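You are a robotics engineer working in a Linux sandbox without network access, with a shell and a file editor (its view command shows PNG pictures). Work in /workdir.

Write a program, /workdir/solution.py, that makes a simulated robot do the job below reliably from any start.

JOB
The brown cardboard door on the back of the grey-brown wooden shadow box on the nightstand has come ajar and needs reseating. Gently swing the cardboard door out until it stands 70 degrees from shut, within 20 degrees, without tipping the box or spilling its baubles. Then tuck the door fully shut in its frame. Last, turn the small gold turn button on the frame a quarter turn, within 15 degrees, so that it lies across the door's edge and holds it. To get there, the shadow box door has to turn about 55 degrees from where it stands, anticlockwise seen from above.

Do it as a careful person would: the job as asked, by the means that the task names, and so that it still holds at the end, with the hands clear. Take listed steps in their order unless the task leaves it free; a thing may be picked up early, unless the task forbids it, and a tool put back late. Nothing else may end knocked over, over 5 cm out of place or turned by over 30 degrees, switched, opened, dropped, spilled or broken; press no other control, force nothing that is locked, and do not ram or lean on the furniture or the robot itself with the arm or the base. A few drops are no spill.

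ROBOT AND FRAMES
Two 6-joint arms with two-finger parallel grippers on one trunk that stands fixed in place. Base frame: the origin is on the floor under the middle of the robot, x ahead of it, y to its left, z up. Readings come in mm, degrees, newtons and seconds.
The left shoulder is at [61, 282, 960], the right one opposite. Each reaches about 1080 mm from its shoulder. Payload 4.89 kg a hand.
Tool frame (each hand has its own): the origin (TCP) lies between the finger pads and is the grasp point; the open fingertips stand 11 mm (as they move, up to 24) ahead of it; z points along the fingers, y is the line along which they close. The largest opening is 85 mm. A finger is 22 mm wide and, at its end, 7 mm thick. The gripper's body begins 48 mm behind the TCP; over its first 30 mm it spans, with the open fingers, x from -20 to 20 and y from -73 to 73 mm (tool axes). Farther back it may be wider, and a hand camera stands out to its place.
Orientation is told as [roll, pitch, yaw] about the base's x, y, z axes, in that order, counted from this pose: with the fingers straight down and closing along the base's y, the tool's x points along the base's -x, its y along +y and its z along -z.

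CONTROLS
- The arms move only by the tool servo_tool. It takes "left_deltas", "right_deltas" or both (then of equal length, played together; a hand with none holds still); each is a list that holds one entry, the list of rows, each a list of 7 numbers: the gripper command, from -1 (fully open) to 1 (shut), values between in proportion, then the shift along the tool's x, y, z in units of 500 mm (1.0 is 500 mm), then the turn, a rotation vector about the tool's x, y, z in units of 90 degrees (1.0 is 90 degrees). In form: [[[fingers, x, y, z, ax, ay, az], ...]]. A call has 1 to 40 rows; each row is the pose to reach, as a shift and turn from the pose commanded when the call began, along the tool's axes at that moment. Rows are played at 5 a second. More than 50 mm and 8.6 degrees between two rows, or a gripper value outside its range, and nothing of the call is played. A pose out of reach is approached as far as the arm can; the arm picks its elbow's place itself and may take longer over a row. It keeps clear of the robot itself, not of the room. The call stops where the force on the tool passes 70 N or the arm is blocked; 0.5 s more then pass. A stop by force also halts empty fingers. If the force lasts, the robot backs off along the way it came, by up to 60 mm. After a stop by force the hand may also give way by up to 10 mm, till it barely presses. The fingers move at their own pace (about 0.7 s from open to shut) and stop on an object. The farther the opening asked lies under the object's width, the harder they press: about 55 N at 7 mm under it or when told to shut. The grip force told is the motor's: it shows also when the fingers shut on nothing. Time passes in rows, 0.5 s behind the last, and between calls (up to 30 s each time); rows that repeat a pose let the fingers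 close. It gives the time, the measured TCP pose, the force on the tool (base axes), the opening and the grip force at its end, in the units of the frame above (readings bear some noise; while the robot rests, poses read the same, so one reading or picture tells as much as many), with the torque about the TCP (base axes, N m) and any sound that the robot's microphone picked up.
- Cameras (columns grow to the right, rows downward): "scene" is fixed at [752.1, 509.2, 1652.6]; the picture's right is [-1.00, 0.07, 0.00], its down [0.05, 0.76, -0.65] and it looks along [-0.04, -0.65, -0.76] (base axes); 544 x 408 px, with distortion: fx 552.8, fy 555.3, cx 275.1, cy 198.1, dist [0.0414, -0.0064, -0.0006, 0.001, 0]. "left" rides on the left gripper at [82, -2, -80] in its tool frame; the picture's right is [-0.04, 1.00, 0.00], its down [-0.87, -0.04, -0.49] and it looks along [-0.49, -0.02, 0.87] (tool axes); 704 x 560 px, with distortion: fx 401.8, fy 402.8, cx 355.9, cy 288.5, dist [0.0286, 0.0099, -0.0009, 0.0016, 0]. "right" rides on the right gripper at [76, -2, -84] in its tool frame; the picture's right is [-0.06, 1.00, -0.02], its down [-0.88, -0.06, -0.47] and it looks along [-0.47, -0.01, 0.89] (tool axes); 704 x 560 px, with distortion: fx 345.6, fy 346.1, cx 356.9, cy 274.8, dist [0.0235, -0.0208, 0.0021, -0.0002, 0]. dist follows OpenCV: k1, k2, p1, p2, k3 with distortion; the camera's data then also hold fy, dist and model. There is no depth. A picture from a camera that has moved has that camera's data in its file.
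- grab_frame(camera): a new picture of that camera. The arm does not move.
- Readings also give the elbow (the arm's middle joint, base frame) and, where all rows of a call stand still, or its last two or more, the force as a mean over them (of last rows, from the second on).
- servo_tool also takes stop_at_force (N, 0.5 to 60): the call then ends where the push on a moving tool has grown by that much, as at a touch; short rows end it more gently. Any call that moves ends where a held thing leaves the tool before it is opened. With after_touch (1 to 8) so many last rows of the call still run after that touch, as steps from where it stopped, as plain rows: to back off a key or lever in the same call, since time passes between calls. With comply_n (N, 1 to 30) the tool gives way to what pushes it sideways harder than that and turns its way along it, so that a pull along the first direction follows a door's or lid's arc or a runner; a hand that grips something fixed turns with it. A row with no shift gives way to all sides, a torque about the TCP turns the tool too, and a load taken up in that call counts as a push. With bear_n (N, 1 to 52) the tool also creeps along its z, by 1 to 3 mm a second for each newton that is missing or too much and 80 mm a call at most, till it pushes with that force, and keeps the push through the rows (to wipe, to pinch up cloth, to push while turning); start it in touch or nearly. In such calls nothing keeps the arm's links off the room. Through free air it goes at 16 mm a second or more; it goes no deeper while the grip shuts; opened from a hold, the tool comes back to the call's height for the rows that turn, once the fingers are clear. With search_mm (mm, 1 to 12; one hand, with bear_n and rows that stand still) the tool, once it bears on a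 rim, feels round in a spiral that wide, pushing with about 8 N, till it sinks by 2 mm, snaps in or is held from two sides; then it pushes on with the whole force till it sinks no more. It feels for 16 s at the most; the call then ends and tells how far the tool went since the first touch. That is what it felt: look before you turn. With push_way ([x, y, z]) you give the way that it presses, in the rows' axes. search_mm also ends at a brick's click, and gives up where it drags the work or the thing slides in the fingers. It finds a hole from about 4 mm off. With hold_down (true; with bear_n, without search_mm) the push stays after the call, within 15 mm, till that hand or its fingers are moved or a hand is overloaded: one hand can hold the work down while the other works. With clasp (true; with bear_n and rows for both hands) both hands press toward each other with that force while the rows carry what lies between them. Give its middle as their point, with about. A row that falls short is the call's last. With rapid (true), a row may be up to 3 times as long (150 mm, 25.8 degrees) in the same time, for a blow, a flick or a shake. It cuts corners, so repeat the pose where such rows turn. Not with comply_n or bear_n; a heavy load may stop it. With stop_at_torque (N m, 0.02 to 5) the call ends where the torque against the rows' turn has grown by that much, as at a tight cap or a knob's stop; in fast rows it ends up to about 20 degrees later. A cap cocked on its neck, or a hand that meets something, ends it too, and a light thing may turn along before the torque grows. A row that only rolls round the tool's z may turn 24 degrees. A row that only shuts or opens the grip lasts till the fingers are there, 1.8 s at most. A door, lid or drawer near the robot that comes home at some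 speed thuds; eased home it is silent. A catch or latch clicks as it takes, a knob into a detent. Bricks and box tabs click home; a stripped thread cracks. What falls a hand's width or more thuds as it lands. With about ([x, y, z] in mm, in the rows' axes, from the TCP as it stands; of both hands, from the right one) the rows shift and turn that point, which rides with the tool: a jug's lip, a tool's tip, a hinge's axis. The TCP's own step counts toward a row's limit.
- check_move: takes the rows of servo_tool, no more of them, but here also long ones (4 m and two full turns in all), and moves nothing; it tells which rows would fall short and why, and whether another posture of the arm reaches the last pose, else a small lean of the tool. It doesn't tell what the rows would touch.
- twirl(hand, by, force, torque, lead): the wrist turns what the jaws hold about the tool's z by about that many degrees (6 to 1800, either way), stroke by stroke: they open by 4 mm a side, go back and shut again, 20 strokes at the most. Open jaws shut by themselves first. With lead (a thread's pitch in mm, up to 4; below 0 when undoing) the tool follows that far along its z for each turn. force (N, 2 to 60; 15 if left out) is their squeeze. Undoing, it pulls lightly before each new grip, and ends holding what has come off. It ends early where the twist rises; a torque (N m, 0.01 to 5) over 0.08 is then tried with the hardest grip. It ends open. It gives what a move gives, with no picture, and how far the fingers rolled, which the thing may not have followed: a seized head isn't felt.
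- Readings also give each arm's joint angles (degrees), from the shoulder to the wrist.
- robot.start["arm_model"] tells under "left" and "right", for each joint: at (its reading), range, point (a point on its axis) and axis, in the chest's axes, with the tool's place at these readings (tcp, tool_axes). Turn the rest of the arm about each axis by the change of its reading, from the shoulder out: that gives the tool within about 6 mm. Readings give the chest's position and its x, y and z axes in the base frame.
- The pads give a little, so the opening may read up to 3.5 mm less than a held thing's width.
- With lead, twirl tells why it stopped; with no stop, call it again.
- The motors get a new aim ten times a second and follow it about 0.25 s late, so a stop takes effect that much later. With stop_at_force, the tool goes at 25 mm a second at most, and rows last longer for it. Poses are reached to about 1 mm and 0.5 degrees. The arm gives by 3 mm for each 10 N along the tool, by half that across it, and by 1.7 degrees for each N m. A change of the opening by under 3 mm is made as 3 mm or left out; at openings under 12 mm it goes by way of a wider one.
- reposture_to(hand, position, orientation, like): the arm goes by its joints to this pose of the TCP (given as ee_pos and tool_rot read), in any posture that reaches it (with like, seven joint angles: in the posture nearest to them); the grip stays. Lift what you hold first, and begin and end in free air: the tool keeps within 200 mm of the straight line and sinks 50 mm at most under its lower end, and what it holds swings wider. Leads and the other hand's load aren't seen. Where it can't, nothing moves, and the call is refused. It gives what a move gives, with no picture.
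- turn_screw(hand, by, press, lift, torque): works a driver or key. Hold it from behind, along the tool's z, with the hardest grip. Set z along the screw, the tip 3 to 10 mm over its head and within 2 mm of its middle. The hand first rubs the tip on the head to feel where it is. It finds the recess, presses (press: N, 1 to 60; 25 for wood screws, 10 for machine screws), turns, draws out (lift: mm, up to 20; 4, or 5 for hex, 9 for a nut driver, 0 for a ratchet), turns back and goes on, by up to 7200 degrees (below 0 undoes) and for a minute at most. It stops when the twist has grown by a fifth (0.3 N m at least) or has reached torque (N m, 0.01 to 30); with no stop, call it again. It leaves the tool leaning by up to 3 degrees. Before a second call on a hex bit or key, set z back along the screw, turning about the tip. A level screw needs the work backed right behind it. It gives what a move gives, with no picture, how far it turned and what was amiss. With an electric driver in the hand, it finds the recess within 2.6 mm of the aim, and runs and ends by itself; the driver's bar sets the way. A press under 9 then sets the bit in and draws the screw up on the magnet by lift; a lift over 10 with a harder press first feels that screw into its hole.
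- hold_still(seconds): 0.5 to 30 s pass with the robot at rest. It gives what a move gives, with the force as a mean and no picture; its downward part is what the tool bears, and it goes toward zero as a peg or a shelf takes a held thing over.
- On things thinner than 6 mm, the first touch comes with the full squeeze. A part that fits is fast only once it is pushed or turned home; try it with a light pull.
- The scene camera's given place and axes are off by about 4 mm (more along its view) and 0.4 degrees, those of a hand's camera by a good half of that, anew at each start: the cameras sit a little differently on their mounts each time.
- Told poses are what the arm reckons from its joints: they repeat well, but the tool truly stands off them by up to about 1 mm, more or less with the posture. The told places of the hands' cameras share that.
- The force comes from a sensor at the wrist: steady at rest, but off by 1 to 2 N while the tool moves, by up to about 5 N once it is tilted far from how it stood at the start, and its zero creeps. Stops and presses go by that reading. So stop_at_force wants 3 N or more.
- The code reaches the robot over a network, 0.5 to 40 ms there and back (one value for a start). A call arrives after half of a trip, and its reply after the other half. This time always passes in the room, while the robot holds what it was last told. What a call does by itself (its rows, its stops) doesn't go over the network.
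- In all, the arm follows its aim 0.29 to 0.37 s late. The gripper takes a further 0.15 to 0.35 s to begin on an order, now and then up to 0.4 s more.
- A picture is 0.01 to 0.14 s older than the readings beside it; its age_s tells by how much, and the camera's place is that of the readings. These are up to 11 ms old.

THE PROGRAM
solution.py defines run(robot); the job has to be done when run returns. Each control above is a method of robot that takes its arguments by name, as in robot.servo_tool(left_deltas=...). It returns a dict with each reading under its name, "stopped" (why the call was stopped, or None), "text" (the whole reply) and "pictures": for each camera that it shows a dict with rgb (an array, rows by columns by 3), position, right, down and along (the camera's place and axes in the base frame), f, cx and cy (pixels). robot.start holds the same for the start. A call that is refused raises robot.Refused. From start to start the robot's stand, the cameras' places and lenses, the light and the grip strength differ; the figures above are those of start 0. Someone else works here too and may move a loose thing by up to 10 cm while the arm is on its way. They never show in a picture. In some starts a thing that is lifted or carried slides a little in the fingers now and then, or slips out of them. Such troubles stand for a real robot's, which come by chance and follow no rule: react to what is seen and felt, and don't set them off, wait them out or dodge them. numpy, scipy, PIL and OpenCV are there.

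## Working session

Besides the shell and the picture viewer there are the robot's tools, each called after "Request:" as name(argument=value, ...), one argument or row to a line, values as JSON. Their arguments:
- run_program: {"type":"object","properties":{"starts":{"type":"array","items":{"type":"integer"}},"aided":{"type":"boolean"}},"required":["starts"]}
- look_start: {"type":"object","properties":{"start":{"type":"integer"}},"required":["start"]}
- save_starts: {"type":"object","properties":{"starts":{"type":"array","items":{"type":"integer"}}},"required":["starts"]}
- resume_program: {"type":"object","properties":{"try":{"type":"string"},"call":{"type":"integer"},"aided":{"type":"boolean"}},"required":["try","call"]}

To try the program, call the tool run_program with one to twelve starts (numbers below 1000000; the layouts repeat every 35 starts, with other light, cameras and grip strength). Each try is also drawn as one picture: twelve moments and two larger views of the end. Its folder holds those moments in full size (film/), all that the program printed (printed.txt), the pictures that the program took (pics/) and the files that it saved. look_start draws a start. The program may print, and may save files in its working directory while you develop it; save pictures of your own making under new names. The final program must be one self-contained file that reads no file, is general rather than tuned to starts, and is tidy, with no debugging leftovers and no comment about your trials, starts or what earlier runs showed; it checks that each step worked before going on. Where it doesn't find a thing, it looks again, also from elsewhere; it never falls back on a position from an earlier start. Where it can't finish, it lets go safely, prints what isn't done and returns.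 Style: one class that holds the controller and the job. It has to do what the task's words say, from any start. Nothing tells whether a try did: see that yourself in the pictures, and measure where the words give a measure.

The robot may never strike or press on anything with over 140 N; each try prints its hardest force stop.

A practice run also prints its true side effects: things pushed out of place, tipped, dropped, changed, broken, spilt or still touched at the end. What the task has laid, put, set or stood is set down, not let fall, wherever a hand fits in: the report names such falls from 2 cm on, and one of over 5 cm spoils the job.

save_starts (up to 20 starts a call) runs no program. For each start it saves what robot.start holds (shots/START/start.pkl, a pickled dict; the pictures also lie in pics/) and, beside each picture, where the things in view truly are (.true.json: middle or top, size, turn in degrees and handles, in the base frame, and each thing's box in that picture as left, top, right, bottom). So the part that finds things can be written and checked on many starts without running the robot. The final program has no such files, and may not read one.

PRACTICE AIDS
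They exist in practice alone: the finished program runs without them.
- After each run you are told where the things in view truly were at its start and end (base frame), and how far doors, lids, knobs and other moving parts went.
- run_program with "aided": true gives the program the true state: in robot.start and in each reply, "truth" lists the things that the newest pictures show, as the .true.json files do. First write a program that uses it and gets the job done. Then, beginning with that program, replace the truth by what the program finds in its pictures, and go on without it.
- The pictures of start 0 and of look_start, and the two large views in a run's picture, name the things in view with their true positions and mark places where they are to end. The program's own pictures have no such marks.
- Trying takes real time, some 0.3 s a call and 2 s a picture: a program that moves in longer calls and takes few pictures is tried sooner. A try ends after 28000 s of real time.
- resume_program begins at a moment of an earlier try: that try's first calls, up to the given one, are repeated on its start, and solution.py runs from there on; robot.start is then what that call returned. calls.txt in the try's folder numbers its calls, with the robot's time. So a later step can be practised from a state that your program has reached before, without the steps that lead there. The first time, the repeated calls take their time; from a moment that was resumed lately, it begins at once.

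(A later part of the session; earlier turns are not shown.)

```bash
cd /workdir && cat dev/p1_head.py
```

```text
"""Reseat the shadow box's door: swing it out, tuck it shut and turn the button across its edge.

The box is light and stands loose, so the work is guided by sight: a wire model of box, door and
button is fitted to the edges in the pictures, together with the errors of the cameras' mounts.
Lengths are in mm, angles in degrees, poses are 4 x 4 matrices in the base frame.
"""
import itertools

import cv2
import numpy as np
from scipy.linalg import block_diag
from scipy.spatial.transform import Rotation

HANDS = ("left", "right")
CAMERAS = HANDS + ("scene",)
UP = np.array([0.0, 0.0, 1.0])

# The state: middle of the hinge line, heading and size of the box, angles of door and button,
# then for each camera the shift and turn by which it is off its given place.
X, Y, Z, HEADING, SCALE, DOOR, BUTTON, MOUNTS = range(8)
FRAME, TOOL = HEADING, MOUNTS  # A part of the model goes by the index of what turns it.
NO_STATE = np.zeros(MOUNTS + 6 * len(CAMERAS))

# The box at scale 1: x from the hinge to the button's side, y out through the door, z up.
# Blocks are (low corner, high corner); the button's plate is given upright, from its screw.
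OUTSIDE = np.array([[-16.5, -66.4, -157.9], [201.5, 0.4, 157.9]])
BAR = 14.1
LEAF = np.array([[-0.4, -4.1, -142.3], [185.8, -0.2, 142.3]])
KNOB = np.array([[162.0, 0.0, -7.0], [176.0, 16.0, 7.0]])
BOW = np.array([[43.0, -73.0, 158.0], [143.0, 7.0, 188.0]])
SCREW = np.array([194.6, 1.0, 46.4])
PLATE = np.array([[-5.2, 0.3, -6.2], [5.2, 2.4, 24.6]])
KEEP_OUT = [
    (FRAME, OUTSIDE), (FRAME, BOW), (DOOR, LEAF), (DOOR, KNOB),
    (FRAME, np.array([[-2000, -2000, -2000], [2000, 2000, -158]])),  # The nightstand.
    (FRAME, np.array([[-2000, -2000, -2000], [2000, -66, 188]])),  # What stands behind the box,
    (FRAME, np.array([[370, -2000, -2000], [600, 120, 188]])),  # and beside it.
    (FRAME, np.array([[-600, -2000, -2000], [-60, 480, 45]])),  # The bed.
]

# Searching and fitting. Ranges and errors are given for each entry of the state.
WORKPLACE = (350, -650, 650, -75, -0.14, 5, 90), (1250, 650, 1100, 75, 0.12, 30, 90)
NEARBY = (-130, -130, 0, -35, 0, 0, 0), (130, 130, 0, 35, 0, 100, 0)
SCATTER = np.array([25, 25, 25, 10, 0.04, 8, 0])
SLIDING = np.array([1, 1, 0, 1, 0, 1, 0])  # What may change when the box is moved on the nightstand.
SEARCH_ERROR = np.array([5, 5, 6, 2, 0.02, 2.5, 3])
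TOUCH_ERROR = np.array([2, 2, 0.2, 1, 0, 0.3, 1])
MOUNT_ERROR = np.array([2, 2, 3, 0.2, 0.2, 0.2] * 2 + [3.5, 3.5, 5.5, 0.3, 0.3, 0.3])
POSE_ERROR = np.repeat([0.4, 0.05], 3)
MIN_SUPPORT = 0.33
MIN_EVIDENCE = 8.0
SLANTS = 12

# The hands.
FINGERS_DOWN = np.diag([-1.0, 1.0, -1.0])
UNDER, OVER = 1, -1  # The wrist's two postures, by where the camera is when the fingers point ahead.
FULL_WIDTH = 85.0
TIP = 24.0  # How far the fingertips of a nearly shut hand stand ahead of the TCP.
# In the tool frame: the pad of an open finger, and blocks that cover what the camera sees of that half of the hand.
PAD = np.array([[-11.0, 44.0, -26.4], [11.0, 49.2, 7.8]])
FINGER = np.array([[[-14, 40, -30], [14, 58, 14]], [[-20, 35, -70], [20, 78, -18]], [[-30, 0, -75], [30, 45, -60]]])
CAMERA_SPOT = np.array([80.0, 0.0, -85.0])
# Balls (x, y, z, radius) that cover the hand; the first two are the fingers.
HAND_BALLS = np.array([[0, 0, 10, 18], [0, 0, -20, 30], [0, 28, -65, 32], [0, -28, -65, 32], [*CAMERA_SPOT, 32],
                       [0, 0, -110, 42], [-50, 0, -125, 32], [0, 0, -155, 42], [0, 0, -200, 42], [0, 0, -250, 52]])

# The job.
OPEN_ANGLE = 70.0
FLUSH = 1.5  # A door seen at less than this lies in its frame.
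STAND_OFF = 60.0
CAGE_PLAY = 9.0  # Air between the door and either finger while it is led.
CAGE_DEPTH = 13.0
PUSH_SPOT = np.array([156.0, 0.0, -55.0])
PINCH_SPOT = np.array([0.0, 5.3, 14.8])
FIN_OPENING = 15.0


def unit(v):
    return v / np.linalg.norm(v, axis=-1, keepdims=True)


def direction(azimuth, elevation=0.0):
    a, e = np.radians([azimuth, elevation])
    return np.array([np.cos(a) * np.cos(e), np.sin(a) * np.cos(e), np.sin(e)])


def azimuth_of(v):
    return np.degrees(np.arctan2(v[1], v[0]))


def make_pose(rotation, position):
    pose = np.eye(4)
    pose[:3, :3], pose[:3, 3] = rotation, position
    return pose


def carried(pose, points):
    return points @ pose[:3, :3].T + pose[:3, 3]


def shifted(pose, shift):
    return make_pose(pose[:3, :3], pose[:3, 3] + shift)


def backed(pose, distance):
    """The pose drawn back along the fingers."""
    return shifted(pose, -distance * pose[:3, 2])


def pointing(azimuth, dip, wrist):
    """Tool axes with the fingers toward that azimuth and dipped below level."""
    z, y = direction(azimuth, -dip), direction(azimuth + 90 * wrist)
    return np.column_stack([np.cross(y, z), y, z])


def difference(a, b):
    """Shift and rotation vector (degrees) from pose a to pose b, in a's axes."""
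    step = np.linalg.solve(a, b)
    return step[:3, 3], Rotation.from_matrix(step[:3, :3]).as_rotvec(degrees=True)


def view_pose(eye, target, wrist):
    """Tool pose that puts the camera at the eye, with the target in the part of the picture free of fingers."""
    sight = unit(target - eye)
    axes = pointing(azimuth_of(sight), 19 * wrist - np.degrees(np.arcsin(sight[2])), wrist)
    return make_pose(axes, eye - axes @ CAMERA_SPOT)


def subdivide(poses, stride=35.0, swing=7.0):
    """The way from the first pose through the others, in steps of at most that length and angle."""
    steps = []
    for a, b in zip(poses, poses[1:]):
        shift, turn = difference(a, b)
        count = int(max(np.linalg.norm(shift) / stride, np.linalg.norm(turn) / swing)) + 1
        for part in np.arange(1, count + 1) / count:
            steps.append(a @ make_pose(Rotation.from_rotvec(turn * part, degrees=True).as_matrix(), shift * part))
    return np.array(steps)


def changed(array, index, value):
    array = array.copy()
    array[index] = value
    return array


def with_box(state, other):
    """This state's cameras with the other one's box."""
    return changed(state, slice(MOUNTS), other[:MOUNTS])


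def loosened(covariance, errors):
    """The covariance with more uncertainty about the box."""
    return covariance + np.diag(with_box(NO_STATE, errors) ** 2)


def scattered(state, low, high, rng, count):
    """Many states whose box differs from this one's by amounts between low and high."""
    states = np.tile(state.astype(np.float32), (count, 1))
    states[:, :MOUNTS] += rng.uniform(low, high, (count, MOUNTS))
    return states


def place(state, points, parts):
    """Base-frame places of model points; states may be stacked along leading axes."""
    s = np.moveaxis(state[..., None], -2, 0)
    x, y, z = np.atleast_2d(points).astype(state.dtype).T
    on_button, on_door = (np.equal(parts, part).astype(state.dtype) for part in (BUTTON, DOOR))
    if on_button.any():
        a = np.radians(s[BUTTON] - 90) * on_button
        x, z = x * np.cos(a) + z * np.sin(a), z * np.cos(a) - x * np.sin(a)
        x, y, z = x + SCREW[0] * on_button, y + SCREW[1] * on_button, z + SCREW[2] * on_button
    a = np.radians(s[HEADING] + s[DOOR] * on_door)
    cos, sin = np.cos(a) * s[SCALE], np.sin(a) * s[SCALE]
    return np.stack([s[X] + x * cos - y * sin, s[Y] + x * sin + y * cos, s[Z] + z * s[SCALE]], -1)


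def middle_of(state):
    return place(state, OUTSIDE.mean(0), FRAME)[0]


def part_axes(state, part):
    origin, *ends = place(state, np.vstack([np.zeros(3), np.eye(3)]), part)
    return unit(ends - origin).T


def into_part(state, points, part):
    """Base-frame points in the model coordinates of the frame or the door; states may be stacked."""
    s = np.moveaxis(state[..., None], -2, 0)
    a = np.radians(s[HEADING] + s[DOOR] * (part == DOOR))
    x, y, z = ((points[..., i] - s[i]) / s[SCALE] for i in (X, Y, Z))
    return np.stack([x * np.cos(a) + y * np.sin(a), y * np.cos(a) - x * np.sin(a), z], -1)


def block_distance(points, block):
    outside = np.maximum(block[0] - points, points - block[1])
    return np.linalg.norm(np.maximum(outside, 0), axis=-1) + np.minimum(outside.max(-1), 0)


def ball_gap(a, b):
    """Least distance between two sets of balls."""
    a, b = a[..., :, None, :], b[..., None, :, :]
    return (np.linalg.norm(a[..., :3] - b[..., :3], axis=-1) - a[..., 3] - b[..., 3]).min()


def cage_width(lean):
    """The opening that leaves the door its play between fingers that lean out of its plane."""
    lean = np.radians(lean)
    return (np.ptp(LEAF[:, 1]) + 2 * CAGE_PLAY + CAGE_DEPTH * np.tan(lean)) / np.cos(lean)


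def measure_arm(start, hand):
    """Link lengths of an arm, from the robot's own model."""
    model = start["arm_model"][hand]
    point, axis, tcp = np.array(model["point"]), np.array(model["axis"]), np.array(model["tcp"])
    upper, fore = (np.linalg.norm(np.cross(point[b] - point[a], axis[1])) for a, b in ((1, 3), (3, 4)))
    return dict(base=start["chest position"] + point[0] @ np.array(start["chest axes"]), upper=upper, fore=fore,
                offset=(point[5] - point[0]) @ axis[1], link=abs((point[6] - point[4]) @ axis[5]),
                tool=abs((tcp - point[5]) @ axis[6]), range=np.array(model["range"]))


def posture(arm, poses, wrist_sign):
    """For tool poses in the elbow-up posture: balls that cover hand and arm, and the room left to the joints."""
    tcp, tool_x, tool_z = poses[:, :3, 3], poses[:, :3, 0], poses[:, :3, 2]
    wrist = tcp - arm["tool"] * tool_z - arm["base"]
    radius = np.hypot(wrist[:, 0], wrist[:, 1])
    pan = np.arctan2(wrist[:, 1], wrist[:, 0]) - np.arcsin(np.clip(arm["offset"] / radius, -1, 1))
    ahead = np.column_stack([np.cos(pan), np.sin(pan), 0 * pan])
    side = np.cross(UP, ahead)
    link = wrist_sign * unit(np.cross(tool_z, side))
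    inset = arm["offset"] * side
    end = wrist - arm["link"] * link - inset
    span, upper, fore = np.linalg.norm(end, axis=1), arm["upper"], arm["fore"]
    bend = np.arccos(np.clip((span ** 2 - upper ** 2 - fore ** 2) / (2 * upper * fore), -1, 1))
    lean = np.arctan2((end * ahead).sum(1), end[:, 2]) - np.arctan2(fore * np.sin(bend), upper + fore * np.cos(bend))
    elbow = upper * (np.sin(lean)[:, None] * ahead + np.cos(lean)[:, None] * UP)
    pitch = lean + bend + wrist_sign * np.pi / 2 + np.arctan2(tool_z[:, 2], (tool_z * ahead).sum(1))
    yaw = np.arccos((tool_z * unit(inset)).sum(1))
    roll = np.arccos(np.clip(-(tool_x * link).sum(1), -1, 1))
    angles = np.degrees(np.column_stack([lean, bend, pitch, yaw, roll]))
    low, high = arm["range"][[1, 3, 4, 5, 6]].T
    low[3], high[3] = 18, 148  # Beyond these the wrist is all but singular, or the camera meets the arm.
    room = min(3 * (angles - low).min(), 3 * (high - angles).min(), (upper + fore - span).min(),
               radius.min() - abs(arm["offset"]) - 40)

    centres = [tcp + poses[:, :3, :3] @ ball[:3] for ball in HAND_BALLS]
    radii = list(HAND_BALLS[:, 3])
    for a, b, count, thickness in ((end + inset, end, 3, 55), (end, elbow, 7, 48), (elbow + inset, inset, 7, 62)):
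        centres += [arm["base"] + a + (b - a) * part for part in np.linspace(0, 1, count)]
        radii += [thickness] * count
    centres = np.stack(centres, 1)
    return np.dstack([centres, np.broadcast_to(radii, centres.shape[:2])]), room
```

```bash
cd /workdir && cat dev/p2_sight.py
```

```text
def corners_of(block):
    return np.array(sorted(set(itertools.product(*block.T))))


def face_of(block, axis, side):
    return changed(block, (1 - side, axis), block[side, axis])


def wire_model():
    """The model's edges cut into pieces: their ends, their parts, the edges they belong to, and the solid blocks."""
    opening = OUTSIDE + np.array([[BAR, 0, BAR], [-BAR, 0, -BAR]])
    bars = [changed(OUTSIDE, (1 - side, axis), opening[side, axis]) for axis in (X, Z) for side in (0, 1)]
    outlines = [(FRAME, OUTSIDE), (FRAME, face_of(opening, Y, 0)), (FRAME, face_of(opening, Y, 1)), (DOOR, LEAF),
                (BUTTON, face_of(PLATE, Y, 1)), (TOOL, face_of(PAD, X, 1)), (TOOL, face_of(PAD, X, 1) * (1, -1, 1))]
    pieces = []
    for part, block in outlines:
        for a, b in itertools.combinations(corners_of(block), 2):
            length = np.linalg.norm(b - a)
            if np.count_nonzero(b - a) == 1 and length > 4.5:
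                cuts = np.linspace(a, b, int(length / (30 if length > 50 else 13)) + 2)
                pieces += [(ends, part, len(pieces)) for ends in zip(cuts, cuts[1:])]
    return (*map(np.array, zip(*pieces)), [(DOOR, LEAF)] + [(FRAME, bar) for bar in bars])


PIECES, PARTS, EDGES, SOLIDS = wire_model()


def project(view, state, points):
    """Pixels of base-frame points, with the camera as far off its given place as the state says."""
    mount = state[view["mount"]]
    axes = Rotation.from_rotvec(mount[3:], degrees=True).as_matrix() @ view["axes"]
    eye = view["position"] + mount[:3] @ view["axes"]
    x, y, z = np.moveaxis((points - eye.astype(points.dtype)) @ axes.T.astype(points.dtype), -1, 0)
    x, y = (np.clip(v / np.maximum(z, 1e-3), -1.5, 1.5) for v in (x, y))
    fx, fy, cx, cy, k1, k2, p1, p2, k3 = map(float, (view["f"], view["fy"], view["cx"], view["cy"], *view["dist"]))
    r = x * x + y * y
    gain = 1 + r * (k1 + r * (k2 + r * k3)) + 2 * (p1 * y + p2 * x)
    return np.stack([fx * (x * gain + p2 * r) + cx, fy * (y * gain + p1 * r) + cy], -1)


def make_view(camera, picture, tool, balls):
    """A picture made ready for fitting, given the pose of the hand that took it and balls that cover the other arms."""
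    rgb = np.asarray(picture["rgb"], np.float32)
    first = MOUNTS + 6 * CAMERAS.index(camera)
    view = dict(picture, shade=np.log(cv2.GaussianBlur(rgb, (0, 0), 0.7) + 12), mount=slice(first, first + 6),
                axes=np.array([picture[key] for key in ("right", "down", "along")]), tool=tool, camera=camera)
    free = np.pad(np.ones(np.subtract(rgb.shape[:2], 8), np.uint8), 4)
    for ball in balls:
        *across, depth = view["axes"] @ (ball[:3] - view["position"])
        if depth > max(ball[3], np.abs(across).max() / 1.5):
            centre = project(view, NO_STATE, ball[:3]).astype(int)
            cv2.circle(free, centre.tolist(), int(view["f"] * ball[3] / depth), 0, -1)
    if tool is not None:
        for block, side in itertools.product(FINGER, (1, -1)):
            outline = project(view, NO_STATE, carried(tool, corners_of(block) * (1, side, 1)))
            cv2.fillConvexPoly(free, cv2.convexHull(outline.astype(np.int32)), 0)
    return dict(view, free=free > 0)


def cells(view, pixels):
    """Rows and columns of pixels; those outside the picture fall on its border, which never counts as free."""
    return tuple(np.clip(pixels[..., 1 - i] + 0.5, 0, view["free"].shape[i] - 1).astype(np.int32) for i in (0, 1))


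def hidden(view, state, points, solids):
    """Whether one of the model's solid blocks lies between the camera and each point."""
    covered = False
    for part, block in solids:
        local = into_part(state, points, part)
        rays = into_part(state, view["position"].astype(state.dtype), part) - local
        enter, leave = 0, 1
        for axis in (X, Y, Z):
            ray = rays[..., axis] + (rays[..., axis] == 0)
            a, b = ((face - local[..., axis]) / ray for face in (block[:, axis] + (0.1, -0.1)).tolist())
            enter, leave = np.maximum(enter, np.minimum(a, b)), np.minimum(leave, np.maximum(a, b))
        covered = covered | (enter < leave)
    return covered


def line_odds(view, tolerance):
    """For each of several slants, the log odds that a straight edge runs near a pixel by more than chance."""
    if "lines" not in view:
        detector, shade = cv2.createLineSegmentDetector(), view["shade"]
        channels = (shade.mean(2) - 2.5) * 80, (shade[..., 0] - shade[..., 2]) * 80 + 80
        lines = [detector.detect(np.clip(channel, 0, 255).astype(np.uint8))[0] for channel in channels]
        lines = np.concatenate([np.zeros((0, 2, 2))] + [found.reshape(-1, 2, 2) for found in lines if found is not None])
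        view["lines"] = lines[np.linalg.norm(lines[:, 1] - lines[:, 0], axis=1) > 12]
    slants = azimuth_of((view["lines"][:, 1] - view["lines"][:, 0]).T)
    odds = []
    for slant in np.arange(SLANTS) * 180 / SLANTS:
        drawn = np.ones(view["free"].shape, np.uint8)
        alike = np.abs((slants - slant + 90) % 180 - 90) < 10 + tolerance
        cv2.polylines(drawn, list(np.round(view["lines"][alike]).astype(np.int32)), False, 0)
        near = np.exp(-0.5 * (np.minimum(cv2.distanceTransform(drawn, cv2.DIST_L2, 3) / tolerance, 6)) ** 2)
        odds.append(np.log(0.4 + 0.6 * near / (cv2.blur(near, (81, 81)) + 0.1)) * view["free"])
    return np.array(odds)


def bow_odds(view):
    """The log odds that a pixel is the middle of something yellow and crinkled, like the bow on the box."""
    red, green, blue = np.moveaxis(view["shade"], 2, 0)
    yellow = np.clip((np.minimum(red, green + 0.3) - blue - 0.6) / 0.6, 0, 1)
    crinkled = np.clip(np.sqrt(np.abs(cv2.cornerMinEigenVal(np.ascontiguousarray(green), 7))) / 0.12, 0, 1)
    return 4 * np.log(0.3 + 8 * cv2.GaussianBlur(yellow * crinkled ** 2, (0, 0), 9)) * view["free"]


def search(views, states, scatter, rng):
    """The likeliest state, bred from the given ones by keeping the best and scattering them ever less."""
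    bow = place(states, BOW.mean(0), FRAME)[:, 0]
    bows = [bow_odds(view) for view in views]
    odds = sum(odds[cells(view, project(view, states[0], bow))] for view, odds in zip(views, bows))
    states = np.vstack([states[:10000], states[np.argsort(-odds - rng.gumbel(size=len(states)))[:10000]]])
    some = np.flatnonzero(np.isin(PARTS, (FRAME, DOOR)))[1::4]
    for tolerance, keep, spread in ((9, 800, 1.0), (9, 500, 0.7), (5, 300, 0.5), (5, 150, 0.3), (2.5, 80, 0.2),
                                    (2.5, 40, 0.1), (2.5, 1, 0.0)):
        ends = np.array([place(states, PIECES[some, i], PARTS[some]) for i in (0, 1)])
        bow, score = place(states, BOW.mean(0), FRAME)[:, 0], 0
        for view, odds in zip(views, bows):
            a, b = project(view, states[0], ends)
            slant = np.round(azimuth_of((b - a).T).T * SLANTS / 180).astype(int) % SLANTS
            seen = ~hidden(view, states, ends.mean(0), ((FRAME, OUTSIDE), (DOOR, LEAF)))
            score = score + (line_odds(view, tolerance)[(slant, *cells(view, (a + b) / 2))] * seen).sum(1)
            score = score + odds[cells(view, project(view, states[0], bow))]
        states = np.repeat(states[np.argsort(-score)[:keep], None], 12, 1)
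        states[:, 1:, :MOUNTS] += rng.normal(size=(keep, 11, MOUNTS)) * rng.random((keep, 11, 1)) * spread * scatter
        states = states.reshape(12 * keep, -1)
    return states[0].astype(float)


def piece_points(view, state, points):
    """Base-frame places of one point on each piece of the wire model."""
    placed = place(state, points, PARTS)
    if view["tool"] is not None:
        placed[PARTS == TOOL] = carried(view["tool"], points[PARTS == TOOL])
    return placed


def find_edges(view, ends, normals, reach=26, count=10):
    """The clearest edges beside each line in the picture: their offsets in pixels and their clearness from 0 to 1."""
    along = np.linspace(ends[0], ends[1], 20, axis=1)[:, 2:-2]
    grid = along[:, :, None] + np.arange(-reach - 2, reach + 3)[:, None] * normals[:, None, None]
    strips = cv2.remap(view["shade"], grid.reshape(len(grid), -1, 2).astype(np.float32), None, cv2.INTER_LINEAR,
                       borderMode=cv2.BORDER_REPLICATE).reshape(*grid.shape[:3], 3)
    slope = strips[:, :, 2:] - strips[:, :, :-2]
    strength, roughness = np.linalg.norm(slope.mean(1), axis=-1), np.linalg.norm(slope.std(1), axis=-1)
    before, peak, after = strength[:, :-2], strength[:, 1:-1], strength[:, 2:]
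    clearness = (peak > before) * (peak >= after) * peak ** 2 / (peak ** 2 + roughness[:, 1:-1] ** 2 + 0.1 ** 2)
    fraction = np.clip((after - before) / np.maximum(2 * peak - before - after, 1e-6), -1, 1) / 2
    best = np.argsort(-clearness, 1)[:, :count]
    return best - reach + np.take_along_axis(fraction, best, 1), np.take_along_axis(clearness, best, 1)


def measure(view, state, parts):
    """The pieces of these parts that are in sight, with the edges beside them; None if there are none."""
    points = piece_points(view, state, PIECES.mean(1))
    ends = np.array([project(view, state, piece_points(view, state, PIECES[:, i])) for i in (0, 1)])
    free = view["free"][cells(view, ends)].all(0) & ~hidden(view, state, points, SOLIDS)
    length = np.linalg.norm(ends[1] - ends[0], axis=1)
    seen = np.flatnonzero(np.where(PARTS == TOOL, view["tool"] is not None, free) & np.isin(PARTS, parts) & (length > 6))
    if not len(seen):
        return None
    ends = ends[:, seen]
    normals = unit(ends[1] - ends[0]) @ np.array([[0, 1], [-1, 0]])
    offsets, clearness = find_edges(view, ends, normals)
    tolerance = 0.5 + 0.35 * view["f"] / ((points[seen] - view["position"]) @ view["axes"][2])
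    # Pieces that all but coincide in the picture share the credit for one edge.
    apart = ends.mean(0)[:, None] - ends.mean(0)
    beside = (np.linalg.norm(apart, axis=-1) < 0.55 * length[seen]) & (np.abs(normals @ normals.T) > 0.97)
    share = 1 / (beside * np.exp(-0.5 * ((apart * normals).sum(-1) / (3 * tolerance)) ** 2)).sum(0)
    return dict(seen=seen, normals=normals, offsets=offsets, clearness=clearness, tolerance=tolerance, share=share)


def slopes_of(view, state, found):
    """By how many pixels each unknown shifts the found pieces along their normals."""
    nudged = state + 1e-3 * np.vstack([np.eye(len(state)), NO_STATE])
    pixels = np.array([project(view, s, piece_points(view, s, PIECES.mean(1))[found["seen"]]) for s in nudged])
    return 1e3 * ((pixels[:-1] - pixels[-1]) * found["normals"]).sum(-1).T


def match(found, shifts, widen=1.0):
    """For pieces shifted by so many pixels: the offsets of the edges they take, and how sure each match is."""
    miss = (found["offsets"] - np.expand_dims(shifts, -1)) / (widen * found["tolerance"][:, None])
    fit = found["clearness"] * np.exp(-0.5 * np.minimum(miss ** 2, 50))
    return found["offsets"][np.arange(fit.shape[-2]), fit.argmax(-1)], fit.max(-1)


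def best_basin(found, step, covariance, rng):
    """The step of the state that matches the most edges, among fits begun all over its uncertainty."""
    slopes, prior = found["slopes"], np.linalg.inv(covariance)
    tries = 60 + 15000 // len(slopes)
    for _ in range(3):
        scatter = rng.normal(size=(tries, len(step))) * (rng.random((tries, len(step))) < rng.random((tries, 1)))
        steps = step + 1.3 * scatter @ np.linalg.cholesky(covariance).T
        for widen in (3, 2, 1.5, 1, 1):
            offsets, sure = match(found, steps @ slopes.T, widen)
            weighted = slopes.T * (sure / (sure + 0.2) / (widen * found["tolerance"]) ** 2)[:, None]
            steps = np.linalg.solve(weighted @ slopes + prior, weighted @ offsets[..., None])[..., 0]
        steps[0] = step
        sure = match(found, steps @ slopes.T)[1]
        step = steps[np.argmax(np.log(sure + 0.2).sum(1) - 0.5 * (steps @ prior * steps).sum(1))]
    return step


def fit_model(views, state, expected, covariance, rng, parts=(FRAME, DOOR, BUTTON, TOOL)):
    """The estimate and its covariance from what was expected and the edges in the views, sought around a state."""
    for explore in (True, False, False):
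        measured = [(view, dict(m, slopes=slopes_of(view, state, m))) for view in views
                    if (m := measure(view, state, parts))]
        found = {key: np.concatenate([m[key] for _, m in measured]) for key in measured[0][1]}
        shifts = found["slopes"] @ (state - expected)
        found["offsets"] += shifts[:, None]
        if explore:
            state = expected + best_basin(found, state - expected, covariance, rng)
            continue
        # Pieces share the error of the hand's told pose and that of their edge's place.
        shared = []
        for view, m in measured:
            sway = m["slopes"][:, view["mount"]] * POSE_ERROR * (PARTS[m["seen"]] != TOOL)[:, None]
            edge, bias = EDGES[m["seen"]], 0.6 * m["tolerance"]
            shared.append(sway @ sway.T + np.equal.outer(edge, edge) * np.outer(bias, bias))
        link = found["slopes"] @ covariance
        spread = link @ found["slopes"].T + block_diag(*shared)
        for _ in range(2):
            offsets, sure = match(found, shifts)
            gain = np.linalg.solve(spread + np.diag(0.5 ** 2 / (sure ** 2 + 1e-6)), link).T
            state = expected + gain @ offsets
            shifts = found["slopes"] @ (state - expected)
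    return state, covariance - gain @ link


def support(views, state, part):
    """The share of a part's pieces in sight that lie on edges in these views."""
    sure = [match(found, 0.0)[1] for view in views if (found := measure(view, state, [part]))]
    return sum(map(np.sum, sure)) / (sum(map(len, sure)) + 1)


def evidence(views, state, widen=1.0):
    """The log odds that the edges of frame and door in these views match by more than chance."""
    return sum(found["share"] @ np.log(0.4 + 2 * match(found, 0.0, widen)[1])
               for view in views if (found := measure(view, state, (FRAME, DOOR))))


def distance_between(a, b):
    """How far apart two states put the frame and the door, at most."""
    a, b = (place(state, PIECES[:, 0], PARTS)[np.isin(PARTS, (FRAME, DOOR))] for state in (a, b))
    return np.linalg.norm(a - b, axis=1).max()
```

```bash
cd /workdir && cat dev/p3_job.py; cat dev/logged.py
```

```text
class DoorJob:
    """The controller and the job. A step that cannot be done raises RuntimeError."""

    def __init__(self, robot):
        self.robot = robot
        self.readings = robot.start
        self.arms = {hand: measure_arm(robot.start, hand) for hand in HANDS}
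        self.aim = {hand: self.pose(hand) for hand in HANDS}
        self.width = dict.fromkeys(HANDS, FULL_WIDTH)
        self.wrist = dict.fromkeys(HANDS, UNDER)
        self.safe_height = max(pose[2, 3] for pose in self.aim.values()) + 100
        self.busy = None  # The hand that works; the other one stands by and watches.
        self.way_out = None  # While that hand is at the box: the opening with which it can draw back.
        self.rng = np.random.default_rng(0)
        self.state = self.covariance = None
        self.prior = None  # The state and its covariance as expected after the last touch,
        self.views = []  # and all views taken since.
        self.to_do = ["swinging the door out", "shutting the door", "turning the button"]

    # Moving

    def pose(self, hand):
        turn = Rotation.from_euler("xyz", self.readings[f"{hand}_tool_rot"], degrees=True).as_matrix()
        return make_pose(turn @ FINGERS_DOWN, self.readings[f"{hand}_ee_pos"])

    def balls(self, hand):
        return posture(self.arms[hand], self.pose(hand)[None], self.wrist[hand])[0][0]

    def servo(self, hand, poses, stride=35.0, **stops):
        """Lead a hand through the poses and let it settle. Returns why it did not get there, or None."""
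        steps = subdivide([self.aim[hand], *poses, poses[-1], poses[-1]], stride)
        fingers = 1 - 2 * self.width[hand] / FULL_WIDTH
        for batch in np.array_split(steps, (len(steps) + 39) // 40):
            moves = [difference(self.aim[hand], step) for step in batch]
            rows = [[fingers, *(shift / 500).tolist(), *(turn / 90).tolist()] for shift, turn in moves]
            self.readings = self.robot.servo_tool(**{f"{hand}_deltas": [rows]}, **stops)
            miss, twist = map(np.linalg.norm, difference(batch[-1], self.pose(hand)))
            trouble = self.readings["stopped"] or ("it fell short" if miss > 12 or twist > 5 else None)
            # Short moves add up exactly; after a long one the reading tells the aim better.
            far = np.linalg.norm(moves[-1][0]) > 80
            self.aim[hand] = self.pose(hand) if trouble or far else batch[-1]
            if trouble:
                return trouble
        return None

    def move(self, hand, poses, stride=35.0):
        trouble = self.servo(hand, poses, stride)
        if trouble:
            raise RuntimeError(f"the {hand} hand was stopped: {trouble}")

    def set_fingers(self, hand, width):
        if width != self.width[hand]:
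            self.width[hand] = width
            self.servo(hand, [self.aim[hand]] * 4)

    def let_go(self):
        """If the working hand is at the box, loosen its fingers and draw it straight back."""
        if self.way_out is not None:
            self.set_fingers(self.busy, self.way_out)
            self.way_out = None
            self.servo(self.busy, [backed(self.aim[self.busy], STAND_OFF)], 10)

    def margin(self, hand, poses, touching=False, wrist=None, state=None):
        """Least room on a way: to the joints' limits, the robot itself, the box and what may stand around it."""
        balls, room = posture(self.arms[hand], subdivide([poses[0], *poses]), wrist or self.wrist[hand])
        other = self.balls(HANDS[hand == "left"])
        room = min(room, ball_gap(balls, other) - 20, ball_gap(balls[:, :8], balls[:, -13:]) + 10)
        state = self.state if state is None else state
        if state is None:
            return room
        if touching:
            balls = balls[:, 2:]
        for part, block in KEEP_OUT:
            distance = block_distance(into_part(state, balls[..., :3], part), block) * state[SCALE]
            room = min(room, (distance - balls[..., 3]).min() + 10)
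        return room

    def choose(self, options, what, least=10.0, **how):
        """Of options (hand, poses, ...), the first that leaves ample room, else the roomiest that is possible."""
        best = None
        for option in options:
            room = self.margin(option[0], option[1], **how)
            if room > 35:
                return option
            if room > least:
                best, least = option, room + 2
        if best is None:
            raise RuntimeError(f"there is no room for {what}")
        return best

    def travel(self, hand, goal):
        """Go through free air to a pose: straight, or drawn back, or over the top."""
        start = self.aim[hand]
        ways = []
        for lift, back in itertools.product((0.0, 0.5, 1.0), (0, 60, 130)):
            vias = [backed(start, back), backed(goal, back)]
            vias = [shifted(via, UP * lift * max(self.safe_height - via[2, 3], 0)) for via in vias]
            ways += [(hand, [start, *between, goal]) for between in (vias[1:], vias[:1], vias)]
        way = self.choose(ways, f"the {hand} hand's way", least=min(self.margin(hand, [start]) - 2, 0))[1]
        self.move(hand, way[1:])

    def lookouts(self, hand, target, wrist):
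        """Options for a hand high on its own side, with its camera on the target."""
        base = self.arms[hand]["base"]
        angles = (35, 45, 25) if wrist == UNDER else (-10, 0, -20)
        options = []
        for rise, outward, reach in itertools.product((50, -30), angles, (420, 480, 360)):
            eye = base + reach * direction(azimuth_of(target - base) + outward * np.sign(base[Y]))
            options.append((hand, [view_pose(changed(eye, Z, self.safe_height + rise), target, wrist)]))
        return options

    def stand_by(self, hand, target):
        goal = self.choose(self.lookouts(hand, target, self.wrist[hand]), "a look from above")[1][0]
        if self.state is None:
            self.move(hand, [changed(self.aim[hand], (Z, 3), goal[Z, 3])])
        self.travel(hand, goal)

    def engage(self, hand):
        """Make a hand the working one; the one that worked so far stands by."""
        if self.busy not in (None, hand):
            self.stand_by(self.busy, middle_of(self.state))
        self.busy = hand

    def turn_wrist_over(self, hand):
        """Change to the posture in which a level hand carries its wrist and camera high above the nightstand."""
        for _, (goal,) in self.lookouts(hand, middle_of(self.state), OVER):
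            if self.margin(hand, [goal], wrist=OVER) < 20:
                continue
            pan, lift, _, bend, _, yaw, _ = self.readings[f"{hand}_joint angles"]
            turn = Rotation.from_matrix(goal[:3, :3] @ FINGERS_DOWN).as_euler("xyz", degrees=True)
            try:
                self.readings = self.robot.reposture_to(
                    hand=hand, position=goal[:3, 3].tolist(), orientation=turn.tolist(),
                    like=[pan, lift, 0.0, bend, 0.0, -abs(yaw), 0.0])
            except self.robot.Refused:
                continue
            self.aim[hand] = self.pose(hand)
            if self.readings[f"{hand}_joint angles"][5] < 0:
                self.wrist[hand] = OVER
                return
        raise RuntimeError(f"the {hand} wrist cannot be turned over")

    # Seeing

    def view(self, camera, reply=None):
        picture = (reply or self.robot.grab_frame(camera=camera))["pictures"][camera]
        arms = np.vstack([self.balls(hand) for hand in HANDS if hand != camera])
        return make_view(camera, picture, self.pose(camera) if camera in HANDS else None, arms)

    def calibrate(self, views):
        """How far the hands' cameras are off their given places, from where they see the open fingers."""
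        state, covariance = changed(NO_STATE, SCALE, 1.0), np.diag(np.r_[SEARCH_ERROR, MOUNT_ERROR] ** 2)
        for view in views:
            along = np.r_[view["axes"] @ view["tool"][:3, Z], 0, 0, 0]
            guesses = [changed(state, view["mount"], depth * along) for depth in range(-9, 10, 3)]
            fits = [fit_model([view], guess, state, covariance, self.rng, [TOOL]) for guess in guesses]
            state, covariance = max(fits, key=lambda fit: support([view], fit[0], TOOL))
        return state, covariance

    def find(self, views, states, scatter, covariance):
        """The state that explains the views best: search among those states, then try every angle of the door."""
        rough = search(views, states, scatter, self.rng)
        state = fit_model(views, rough, rough, covariance, self.rng)[0]
        state[DOOR] = max(range(110), key=lambda angle: evidence(views, changed(state, DOOR, angle), 2.0))
        return fit_model(views, state, with_box(rough, state), covariance, self.rng)[0]

    def refit(self, state):
        self.state, self.covariance = fit_model(self.views, state, *self.prior, self.rng)

    def in_sight(self, views):
        return min(support(views, self.state, part) for part in (FRAME, DOOR)) > MIN_SUPPORT \
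            and evidence(views, self.state) > MIN_EVIDENCE * len(views)

    def locate(self):
        """Find the box anywhere before the robot, turning the hands' cameras to the likeliest place."""
        views = [self.view(camera, self.robot.start) for camera in CAMERAS]
        mounts, covariance = self.calibrate(views[:2])
        states = scattered(mounts, *WORKPLACE, self.rng, 300000)
        states[:, HEADING] += azimuth_of(states.T) + 90
        target = middle_of(search(views, states, SCATTER, self.rng))
        for elsewhere in ((0, 0, 0), (0, 0, 0), (0, 250, 0), (0, -250, 0), (-200, 0, 0)):
            for hand in HANDS:
                self.stand_by(hand, target + elsewhere)
            self.views = views = views[-3:] + [self.view(camera) for camera in CAMERAS]
            found = self.find(views, states, SCATTER, covariance)
            self.prior = with_box(mounts, found), covariance
            self.refit(found)
            if self.in_sight(views) and np.linalg.norm(middle_of(found) - target) < 150:
                return
            target, self.state = middle_of(found), None
        raise RuntimeError("the shadow box is not to be seen")

    def update(self, fresh):
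        """Refine the estimate by fresh views, or replace it if they show box or door elsewhere."""
        known, covariance = self.state, loosened(self.covariance, SEARCH_ERROR * SLIDING)
        self.views = self.views + fresh
        self.refit(known)
        states = scattered(changed(known, DOOR, 0), *NEARBY, self.rng, 60000)
        rival = self.find(fresh, states, SCATTER * SLIDING, covariance)
        if evidence(fresh, rival) > 1.4 * max(evidence(fresh, self.state), 0) + 8:
            self.views, self.prior = fresh, (with_box(known, rival), covariance)
            self.refit(rival)
        return self.in_sight(fresh)

    def look(self):
        """Bring the estimate up to date. If the box is not to be seen, look again from farther off."""
        self.set_fingers(self.busy, FULL_WIDTH)
        for cameras in (HANDS, CAMERAS, CAMERAS):
            known = self.state, self.covariance, self.prior, self.views
            if self.update([self.view(camera) for camera in cameras]):
                return
            self.state, self.covariance, self.prior, self.views = known
            self.stand_by(self.busy, middle_of(self.state) + self.rng.uniform(-60, 60, 3))
        raise RuntimeError("the shadow box is lost from sight")

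    def expect(self, part, angle, error):
        """Begin afresh after a touch, which should have turned a part to that angle and may have nudged the box."""
        self.state, self.views = changed(self.state, part, angle), []
        self.prior = self.state, loosened(self.covariance, changed(TOUCH_ERROR, part, error))

    def approach(self, goal):
        """Go to the pose that goal() gives and look from there, until the box is where it was taken to be."""
        for _ in range(4):
            self.travel(self.busy, goal())
            self.look()
            shift, turn = map(np.linalg.norm, difference(self.aim[self.busy], goal()))
            if shift < 10 and turn < 5:
                return
        raise RuntimeError("the hand does not get in line with the box")

    def inspect(self):
        """Look at the door's face, if possible from the side on which its edge stands out."""
        target, outward = place(self.state, LEAF.mean(0), FRAME)[0], self.state[HEADING] + 90
        spots = itertools.product((-30, -15, 0, 15, 30), (28, 45), (380, 320, 260))
        options = [(self.busy, [view_pose(target + distance * direction(outward + aside, rise), target, OVER)])
                   for aside, rise, distance in spots]
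        self.travel(self.busy, self.choose(options, "a close look")[1][0])
        self.look()

    def sight_button(self):
        """Look closely at the button and measure its angle afresh."""
        for distance in (STAND_OFF, 35, 90):
            self.approach(lambda: self.pinch_pose(0, distance))
            close = [view for view in self.views if view["camera"] == self.busy][-1:]
            angle = max(range(-20, 121, 3), key=lambda a: support(close, changed(self.state, BUTTON, a), BUTTON))
            self.prior = changed(self.prior[0], BUTTON, angle), loosened(self.prior[1], 4 * np.eye(MOUNTS)[BUTTON])
            self.refit(changed(self.state, BUTTON, angle))
            if support(close, self.state, BUTTON) > MIN_SUPPORT:
                return self.state[BUTTON]
        raise RuntimeError("the turn button is not to be seen")

    # The job

    def tip_pose(self, part, angle, point, axes):
        """Tool pose with the fingertips at a point of a part turned to that angle; the axes are the part's own."""
        state = changed(self.state, part, angle)
        return backed(make_pose(part_axes(state, part) @ axes, place(state, point, part)[0]), TIP)

    def cage_pose(self, angle, dip, lean, stand_off=0.0):
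        """The fingers astride the door's top edge near its free corner, the hand leaning out of the door's plane."""
        tilt = Rotation.from_euler("x", -lean, degrees=True).as_matrix()
        sin, tan = np.sin(np.radians(lean)), np.tan(np.radians(lean))
        inset = np.array([14, CAGE_DEPTH * tan / 2, CAGE_DEPTH + cage_width(lean) * sin / 2]) / self.state[SCALE]
        corner = changed(LEAF[1], Y, LEAF[:, Y].mean())
        return backed(self.tip_pose(DOOR, angle, corner - inset, tilt @ pointing(180, dip, UNDER)), stand_off)

    def push_pose(self, angle, stand_off=0.0):
        """The shut fingers' upper edge on the door, below the knob, where a push does not tip the box."""
        spot = place(changed(self.state, DOOR, angle), PUSH_SPOT, DOOR)[0]
        axes = pointing(self.state[HEADING] - 90, 12, OVER)
        return backed(make_pose(axes, spot - PAD[1, X] * axes[:, X]), TIP + stand_off)

    def pinch_pose(self, angle, stand_off=0.0):
        """The fingers on either side of the button's fin, their tips just clear of its plate."""
        return backed(self.tip_pose(BUTTON, angle, PINCH_SPOT, pointing(-90, 0, OVER)), stand_off)

    def swing_door(self, goal):
        """Lead the door to an angle, loosely between the fingers, so that no force is put on the box."""
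        for _ in range(3):
            arc = np.linspace(self.state[DOOR], goal, 8)
            way = [(arc[0], STAND_OFF), *((angle, 0) for angle in arc), (goal, STAND_OFF)]
            holds = itertools.product((10, 25, 38, 48), sorted(HANDS, key=lambda h: h != self.busy), (70, 55, 85))
            options = [(hand, [self.cage_pose(angle, dip, lean, off) for angle, off in way], dip, lean)
                       for lean, hand, dip in holds]
            hand, _, dip, lean = self.choose(options, "swinging the door", touching=True)
            self.engage(hand)
            self.approach(lambda: self.cage_pose(self.state[DOOR], dip, lean, STAND_OFF))
            self.way_out = cage_width(lean)
            self.set_fingers(hand, cage_width(lean))
            begin = self.state[DOOR]
            if not self.servo(hand, [self.cage_pose(begin, dip, lean, off) for off in (45, 0)], 8, stop_at_force=6):
                play = np.degrees(CAGE_PLAY / (LEAF[1, X] * self.state[SCALE]))
                arc = np.linspace(begin, goal + play * np.sign(goal - begin), 30)
                self.move(hand, [self.cage_pose(angle, dip, lean) for angle in (*arc, arc[-1], goal)])
            self.let_go()
            self.expect(DOOR, goal, 3.0)
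            self.look()
            if abs(self.state[DOOR] - goal) < 7:
                return
        raise RuntimeError(f"the door stands at {self.state[DOOR]:.0f} degrees instead of {goal:.0f}")

    def face_door(self):
        """Bring the hand that best reaches the door's face and the button before them."""
        self.engage(None)
        way = [self.push_pose(self.state[DOOR], 50), self.push_pose(0, STAND_OFF)]
        way += [self.pinch_pose(angle, off) for angle, off in ((90, 100), (90, 0), (0, 0), (0, 90))]
        hands = sorted(HANDS, key=lambda hand: -posture(self.arms[hand], np.array(way), OVER)[1])
        self.engage(self.choose([(hand, way) for hand in hands], "working on the door's face",
                                touching=True, wrist=OVER, state=changed(self.state, DOOR, 0))[0])
        self.turn_wrist_over(self.busy)
        self.inspect()

    def push_shut(self, beyond):
        """Ease the door home with the fingertips, going so far beyond flush. Returns whether it is shut."""
        self.approach(lambda: self.push_pose(self.state[DOOR], 50))
        self.way_out = 0.0
        self.set_fingers(self.busy, 0.0)
        home = -np.degrees(beyond / (PUSH_SPOT[X] * self.state[SCALE]))
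        self.move(self.busy, [self.push_pose(angle) for angle in np.linspace(max(self.state[DOOR], 0) + 4, 3, 4)], 6)
        self.move(self.busy, [self.push_pose(angle) for angle in (home, home, home, 1)], 1)
        self.let_go()
        self.expect(DOOR, 0.0, 0.5)
        self.inspect()
        return self.state[DOOR] < FLUSH

    def turn_button(self):
        """Pinch the button's fin and roll the hand about the screw, since a push would slide the box instead.

        Returns whether the button lies across the shut door.
        """
        hand = self.busy
        self.sight_button()
        self.approach(lambda: self.pinch_pose(self.state[BUTTON], 40))
        self.way_out = FIN_OPENING
        self.set_fingers(hand, FIN_OPENING)
        begin = self.state[BUTTON]
        if not self.servo(hand, [self.pinch_pose(begin, 15), self.pinch_pose(begin)], 4, stop_at_force=6):
            self.set_fingers(hand, 0.0)
            if 0.5 < self.readings[f"{hand}_width"] < 5:
                # The turn ends just short of the button's stop, against which it would tilt the box.
                self.servo(hand, [self.pinch_pose(angle) for angle in np.linspace(begin, 2, 36)], stop_at_torque=0.5)
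        self.let_go()
        self.expect(BUTTON, 0.0, 3.0)
        return abs(self.sight_button()) < 8 and self.state[DOOR] < FLUSH

    def work(self):
        self.locate()
        self.swing_door(OPEN_ANGLE)
        self.readings = self.robot.hold_still(seconds=1.5)
        self.to_do = ["shutting the door", "turning the button"]
        # The fingers no longer fit behind the door below this angle; from there it is pushed.
        self.swing_door(21.0)
        self.face_door()
        for beyond in (2.0, 3.0, 4.0):
            if not self.push_shut(beyond):
                continue
            self.to_do = ["turning the button"]
            if self.turn_button():
                self.to_do = ["raising the hand"]
                self.engage(None)
                return
        raise RuntimeError("it has not worked in three attempts")


def run(robot):
    job = DoorJob(robot)
    try:
        job.work()
    except (RuntimeError, robot.Refused) as trouble:
        job.let_go()
        print(f"Not done: {', '.join(job.to_do)} ({trouble}).")
    else:
        print("The door was swung out and is shut, and the button lies across its edge.")


import pickle, time
np.set_printoptions(precision=1, suppress=True, linewidth=200)
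_Base = DoorJob
class DoorJob(_Base):
    """Logs pictures, moves and (if given) truth; the truth is never used for control."""
    def __init__(self, robot):
        super().__init__(robot); self.log = []; self.truth = {}; self.moves = []; self.epoch = 0; self.nlook = 1; self.notes = []; self.expects = []
        self.note(robot.start)
    def note(self, r):
        for t in r.get('truth') or []: self.truth[t['name']] = t
    def true_state(self):
        if not self.truth: return NO_STATE if self.state is None else self.state
        d, b = self.truth['shadow box door'], self.truth['shadow box turn button']
        v = np.array(b['pivot']) - d['pivot']; x = self.truth.get('shadow box')
        return np.r_[d['pivot'], azimuth_of(v) - 0.3, x['size'][2] / 316 if x else np.hypot(*v[:2]) / 194.6, d['now'], b['now'], np.zeros(18)]
    def view(self, c, reply=None):
        r = reply or self.robot.grab_frame(camera=c); self.note(r)
        self.log.append(dict(cam=c, pic=r['pictures'][c], tag='start' if reply else self.nlook, epoch=self.epoch, truth=dict(self.truth), readings={k: v for k, v in self.readings.items() if k.startswith(('left', 'right', 'chest', 'arm_', 'time'))}))
        return super().view(c, r)
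    def in_sight(self, V):
        ok = super().in_sight(V); self.nlook += 1; self.log[-1]['est'] = self.state
        self.notes.append('%.1f:%.0f%s%s' % (distance_between(self.state, self.true_state()), evidence(V, self.state), '' if ok else 'LOST', '!' if self.views is V and self.nlook > 2 else ''))
        return ok
    def expect(self, *a): self.epoch += 1; self.expects.append(a); super().expect(*a)
    def servo(self, hand, poses, *a, **k):
        a0 = self.aim[hand]
        t = super().servo(hand, poses, *a, **k); self.note(self.readings); r = self.readings
        self.moves.append(dict(hand=hand, poses=[a0, *poses], got=self.pose(hand), F=r[hand + '_wrist_force'], T=r[hand + '_ft_torque'], w=r[hand + '_width'], q=r[hand + '_joint angles'], t=r['time_s'], state=self.true_state()[:7], est=self.state, stop=t, text=r['text']))
        if t: print('STOP', t)
        return t
    def work(self):
        t = time.process_time()
        try: super().work()
        finally:
            pickle.dump(dict(log=self.log, moves=self.moves, truth=self.truth, expects=self.expects), open('data.pkl', 'wb'))
            print(' '.join(self.notes), 'cpu %.0f' % (time.process_time() - t))
```

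```bash
cd /workdir && cat dev/p1_head.py dev/p2_sight.py dev/p3_job.py dev/logged.py > solution.py && python3 -c "import solution" && wc solution.py
```

```text
  913  5974 48140 solution.py
```

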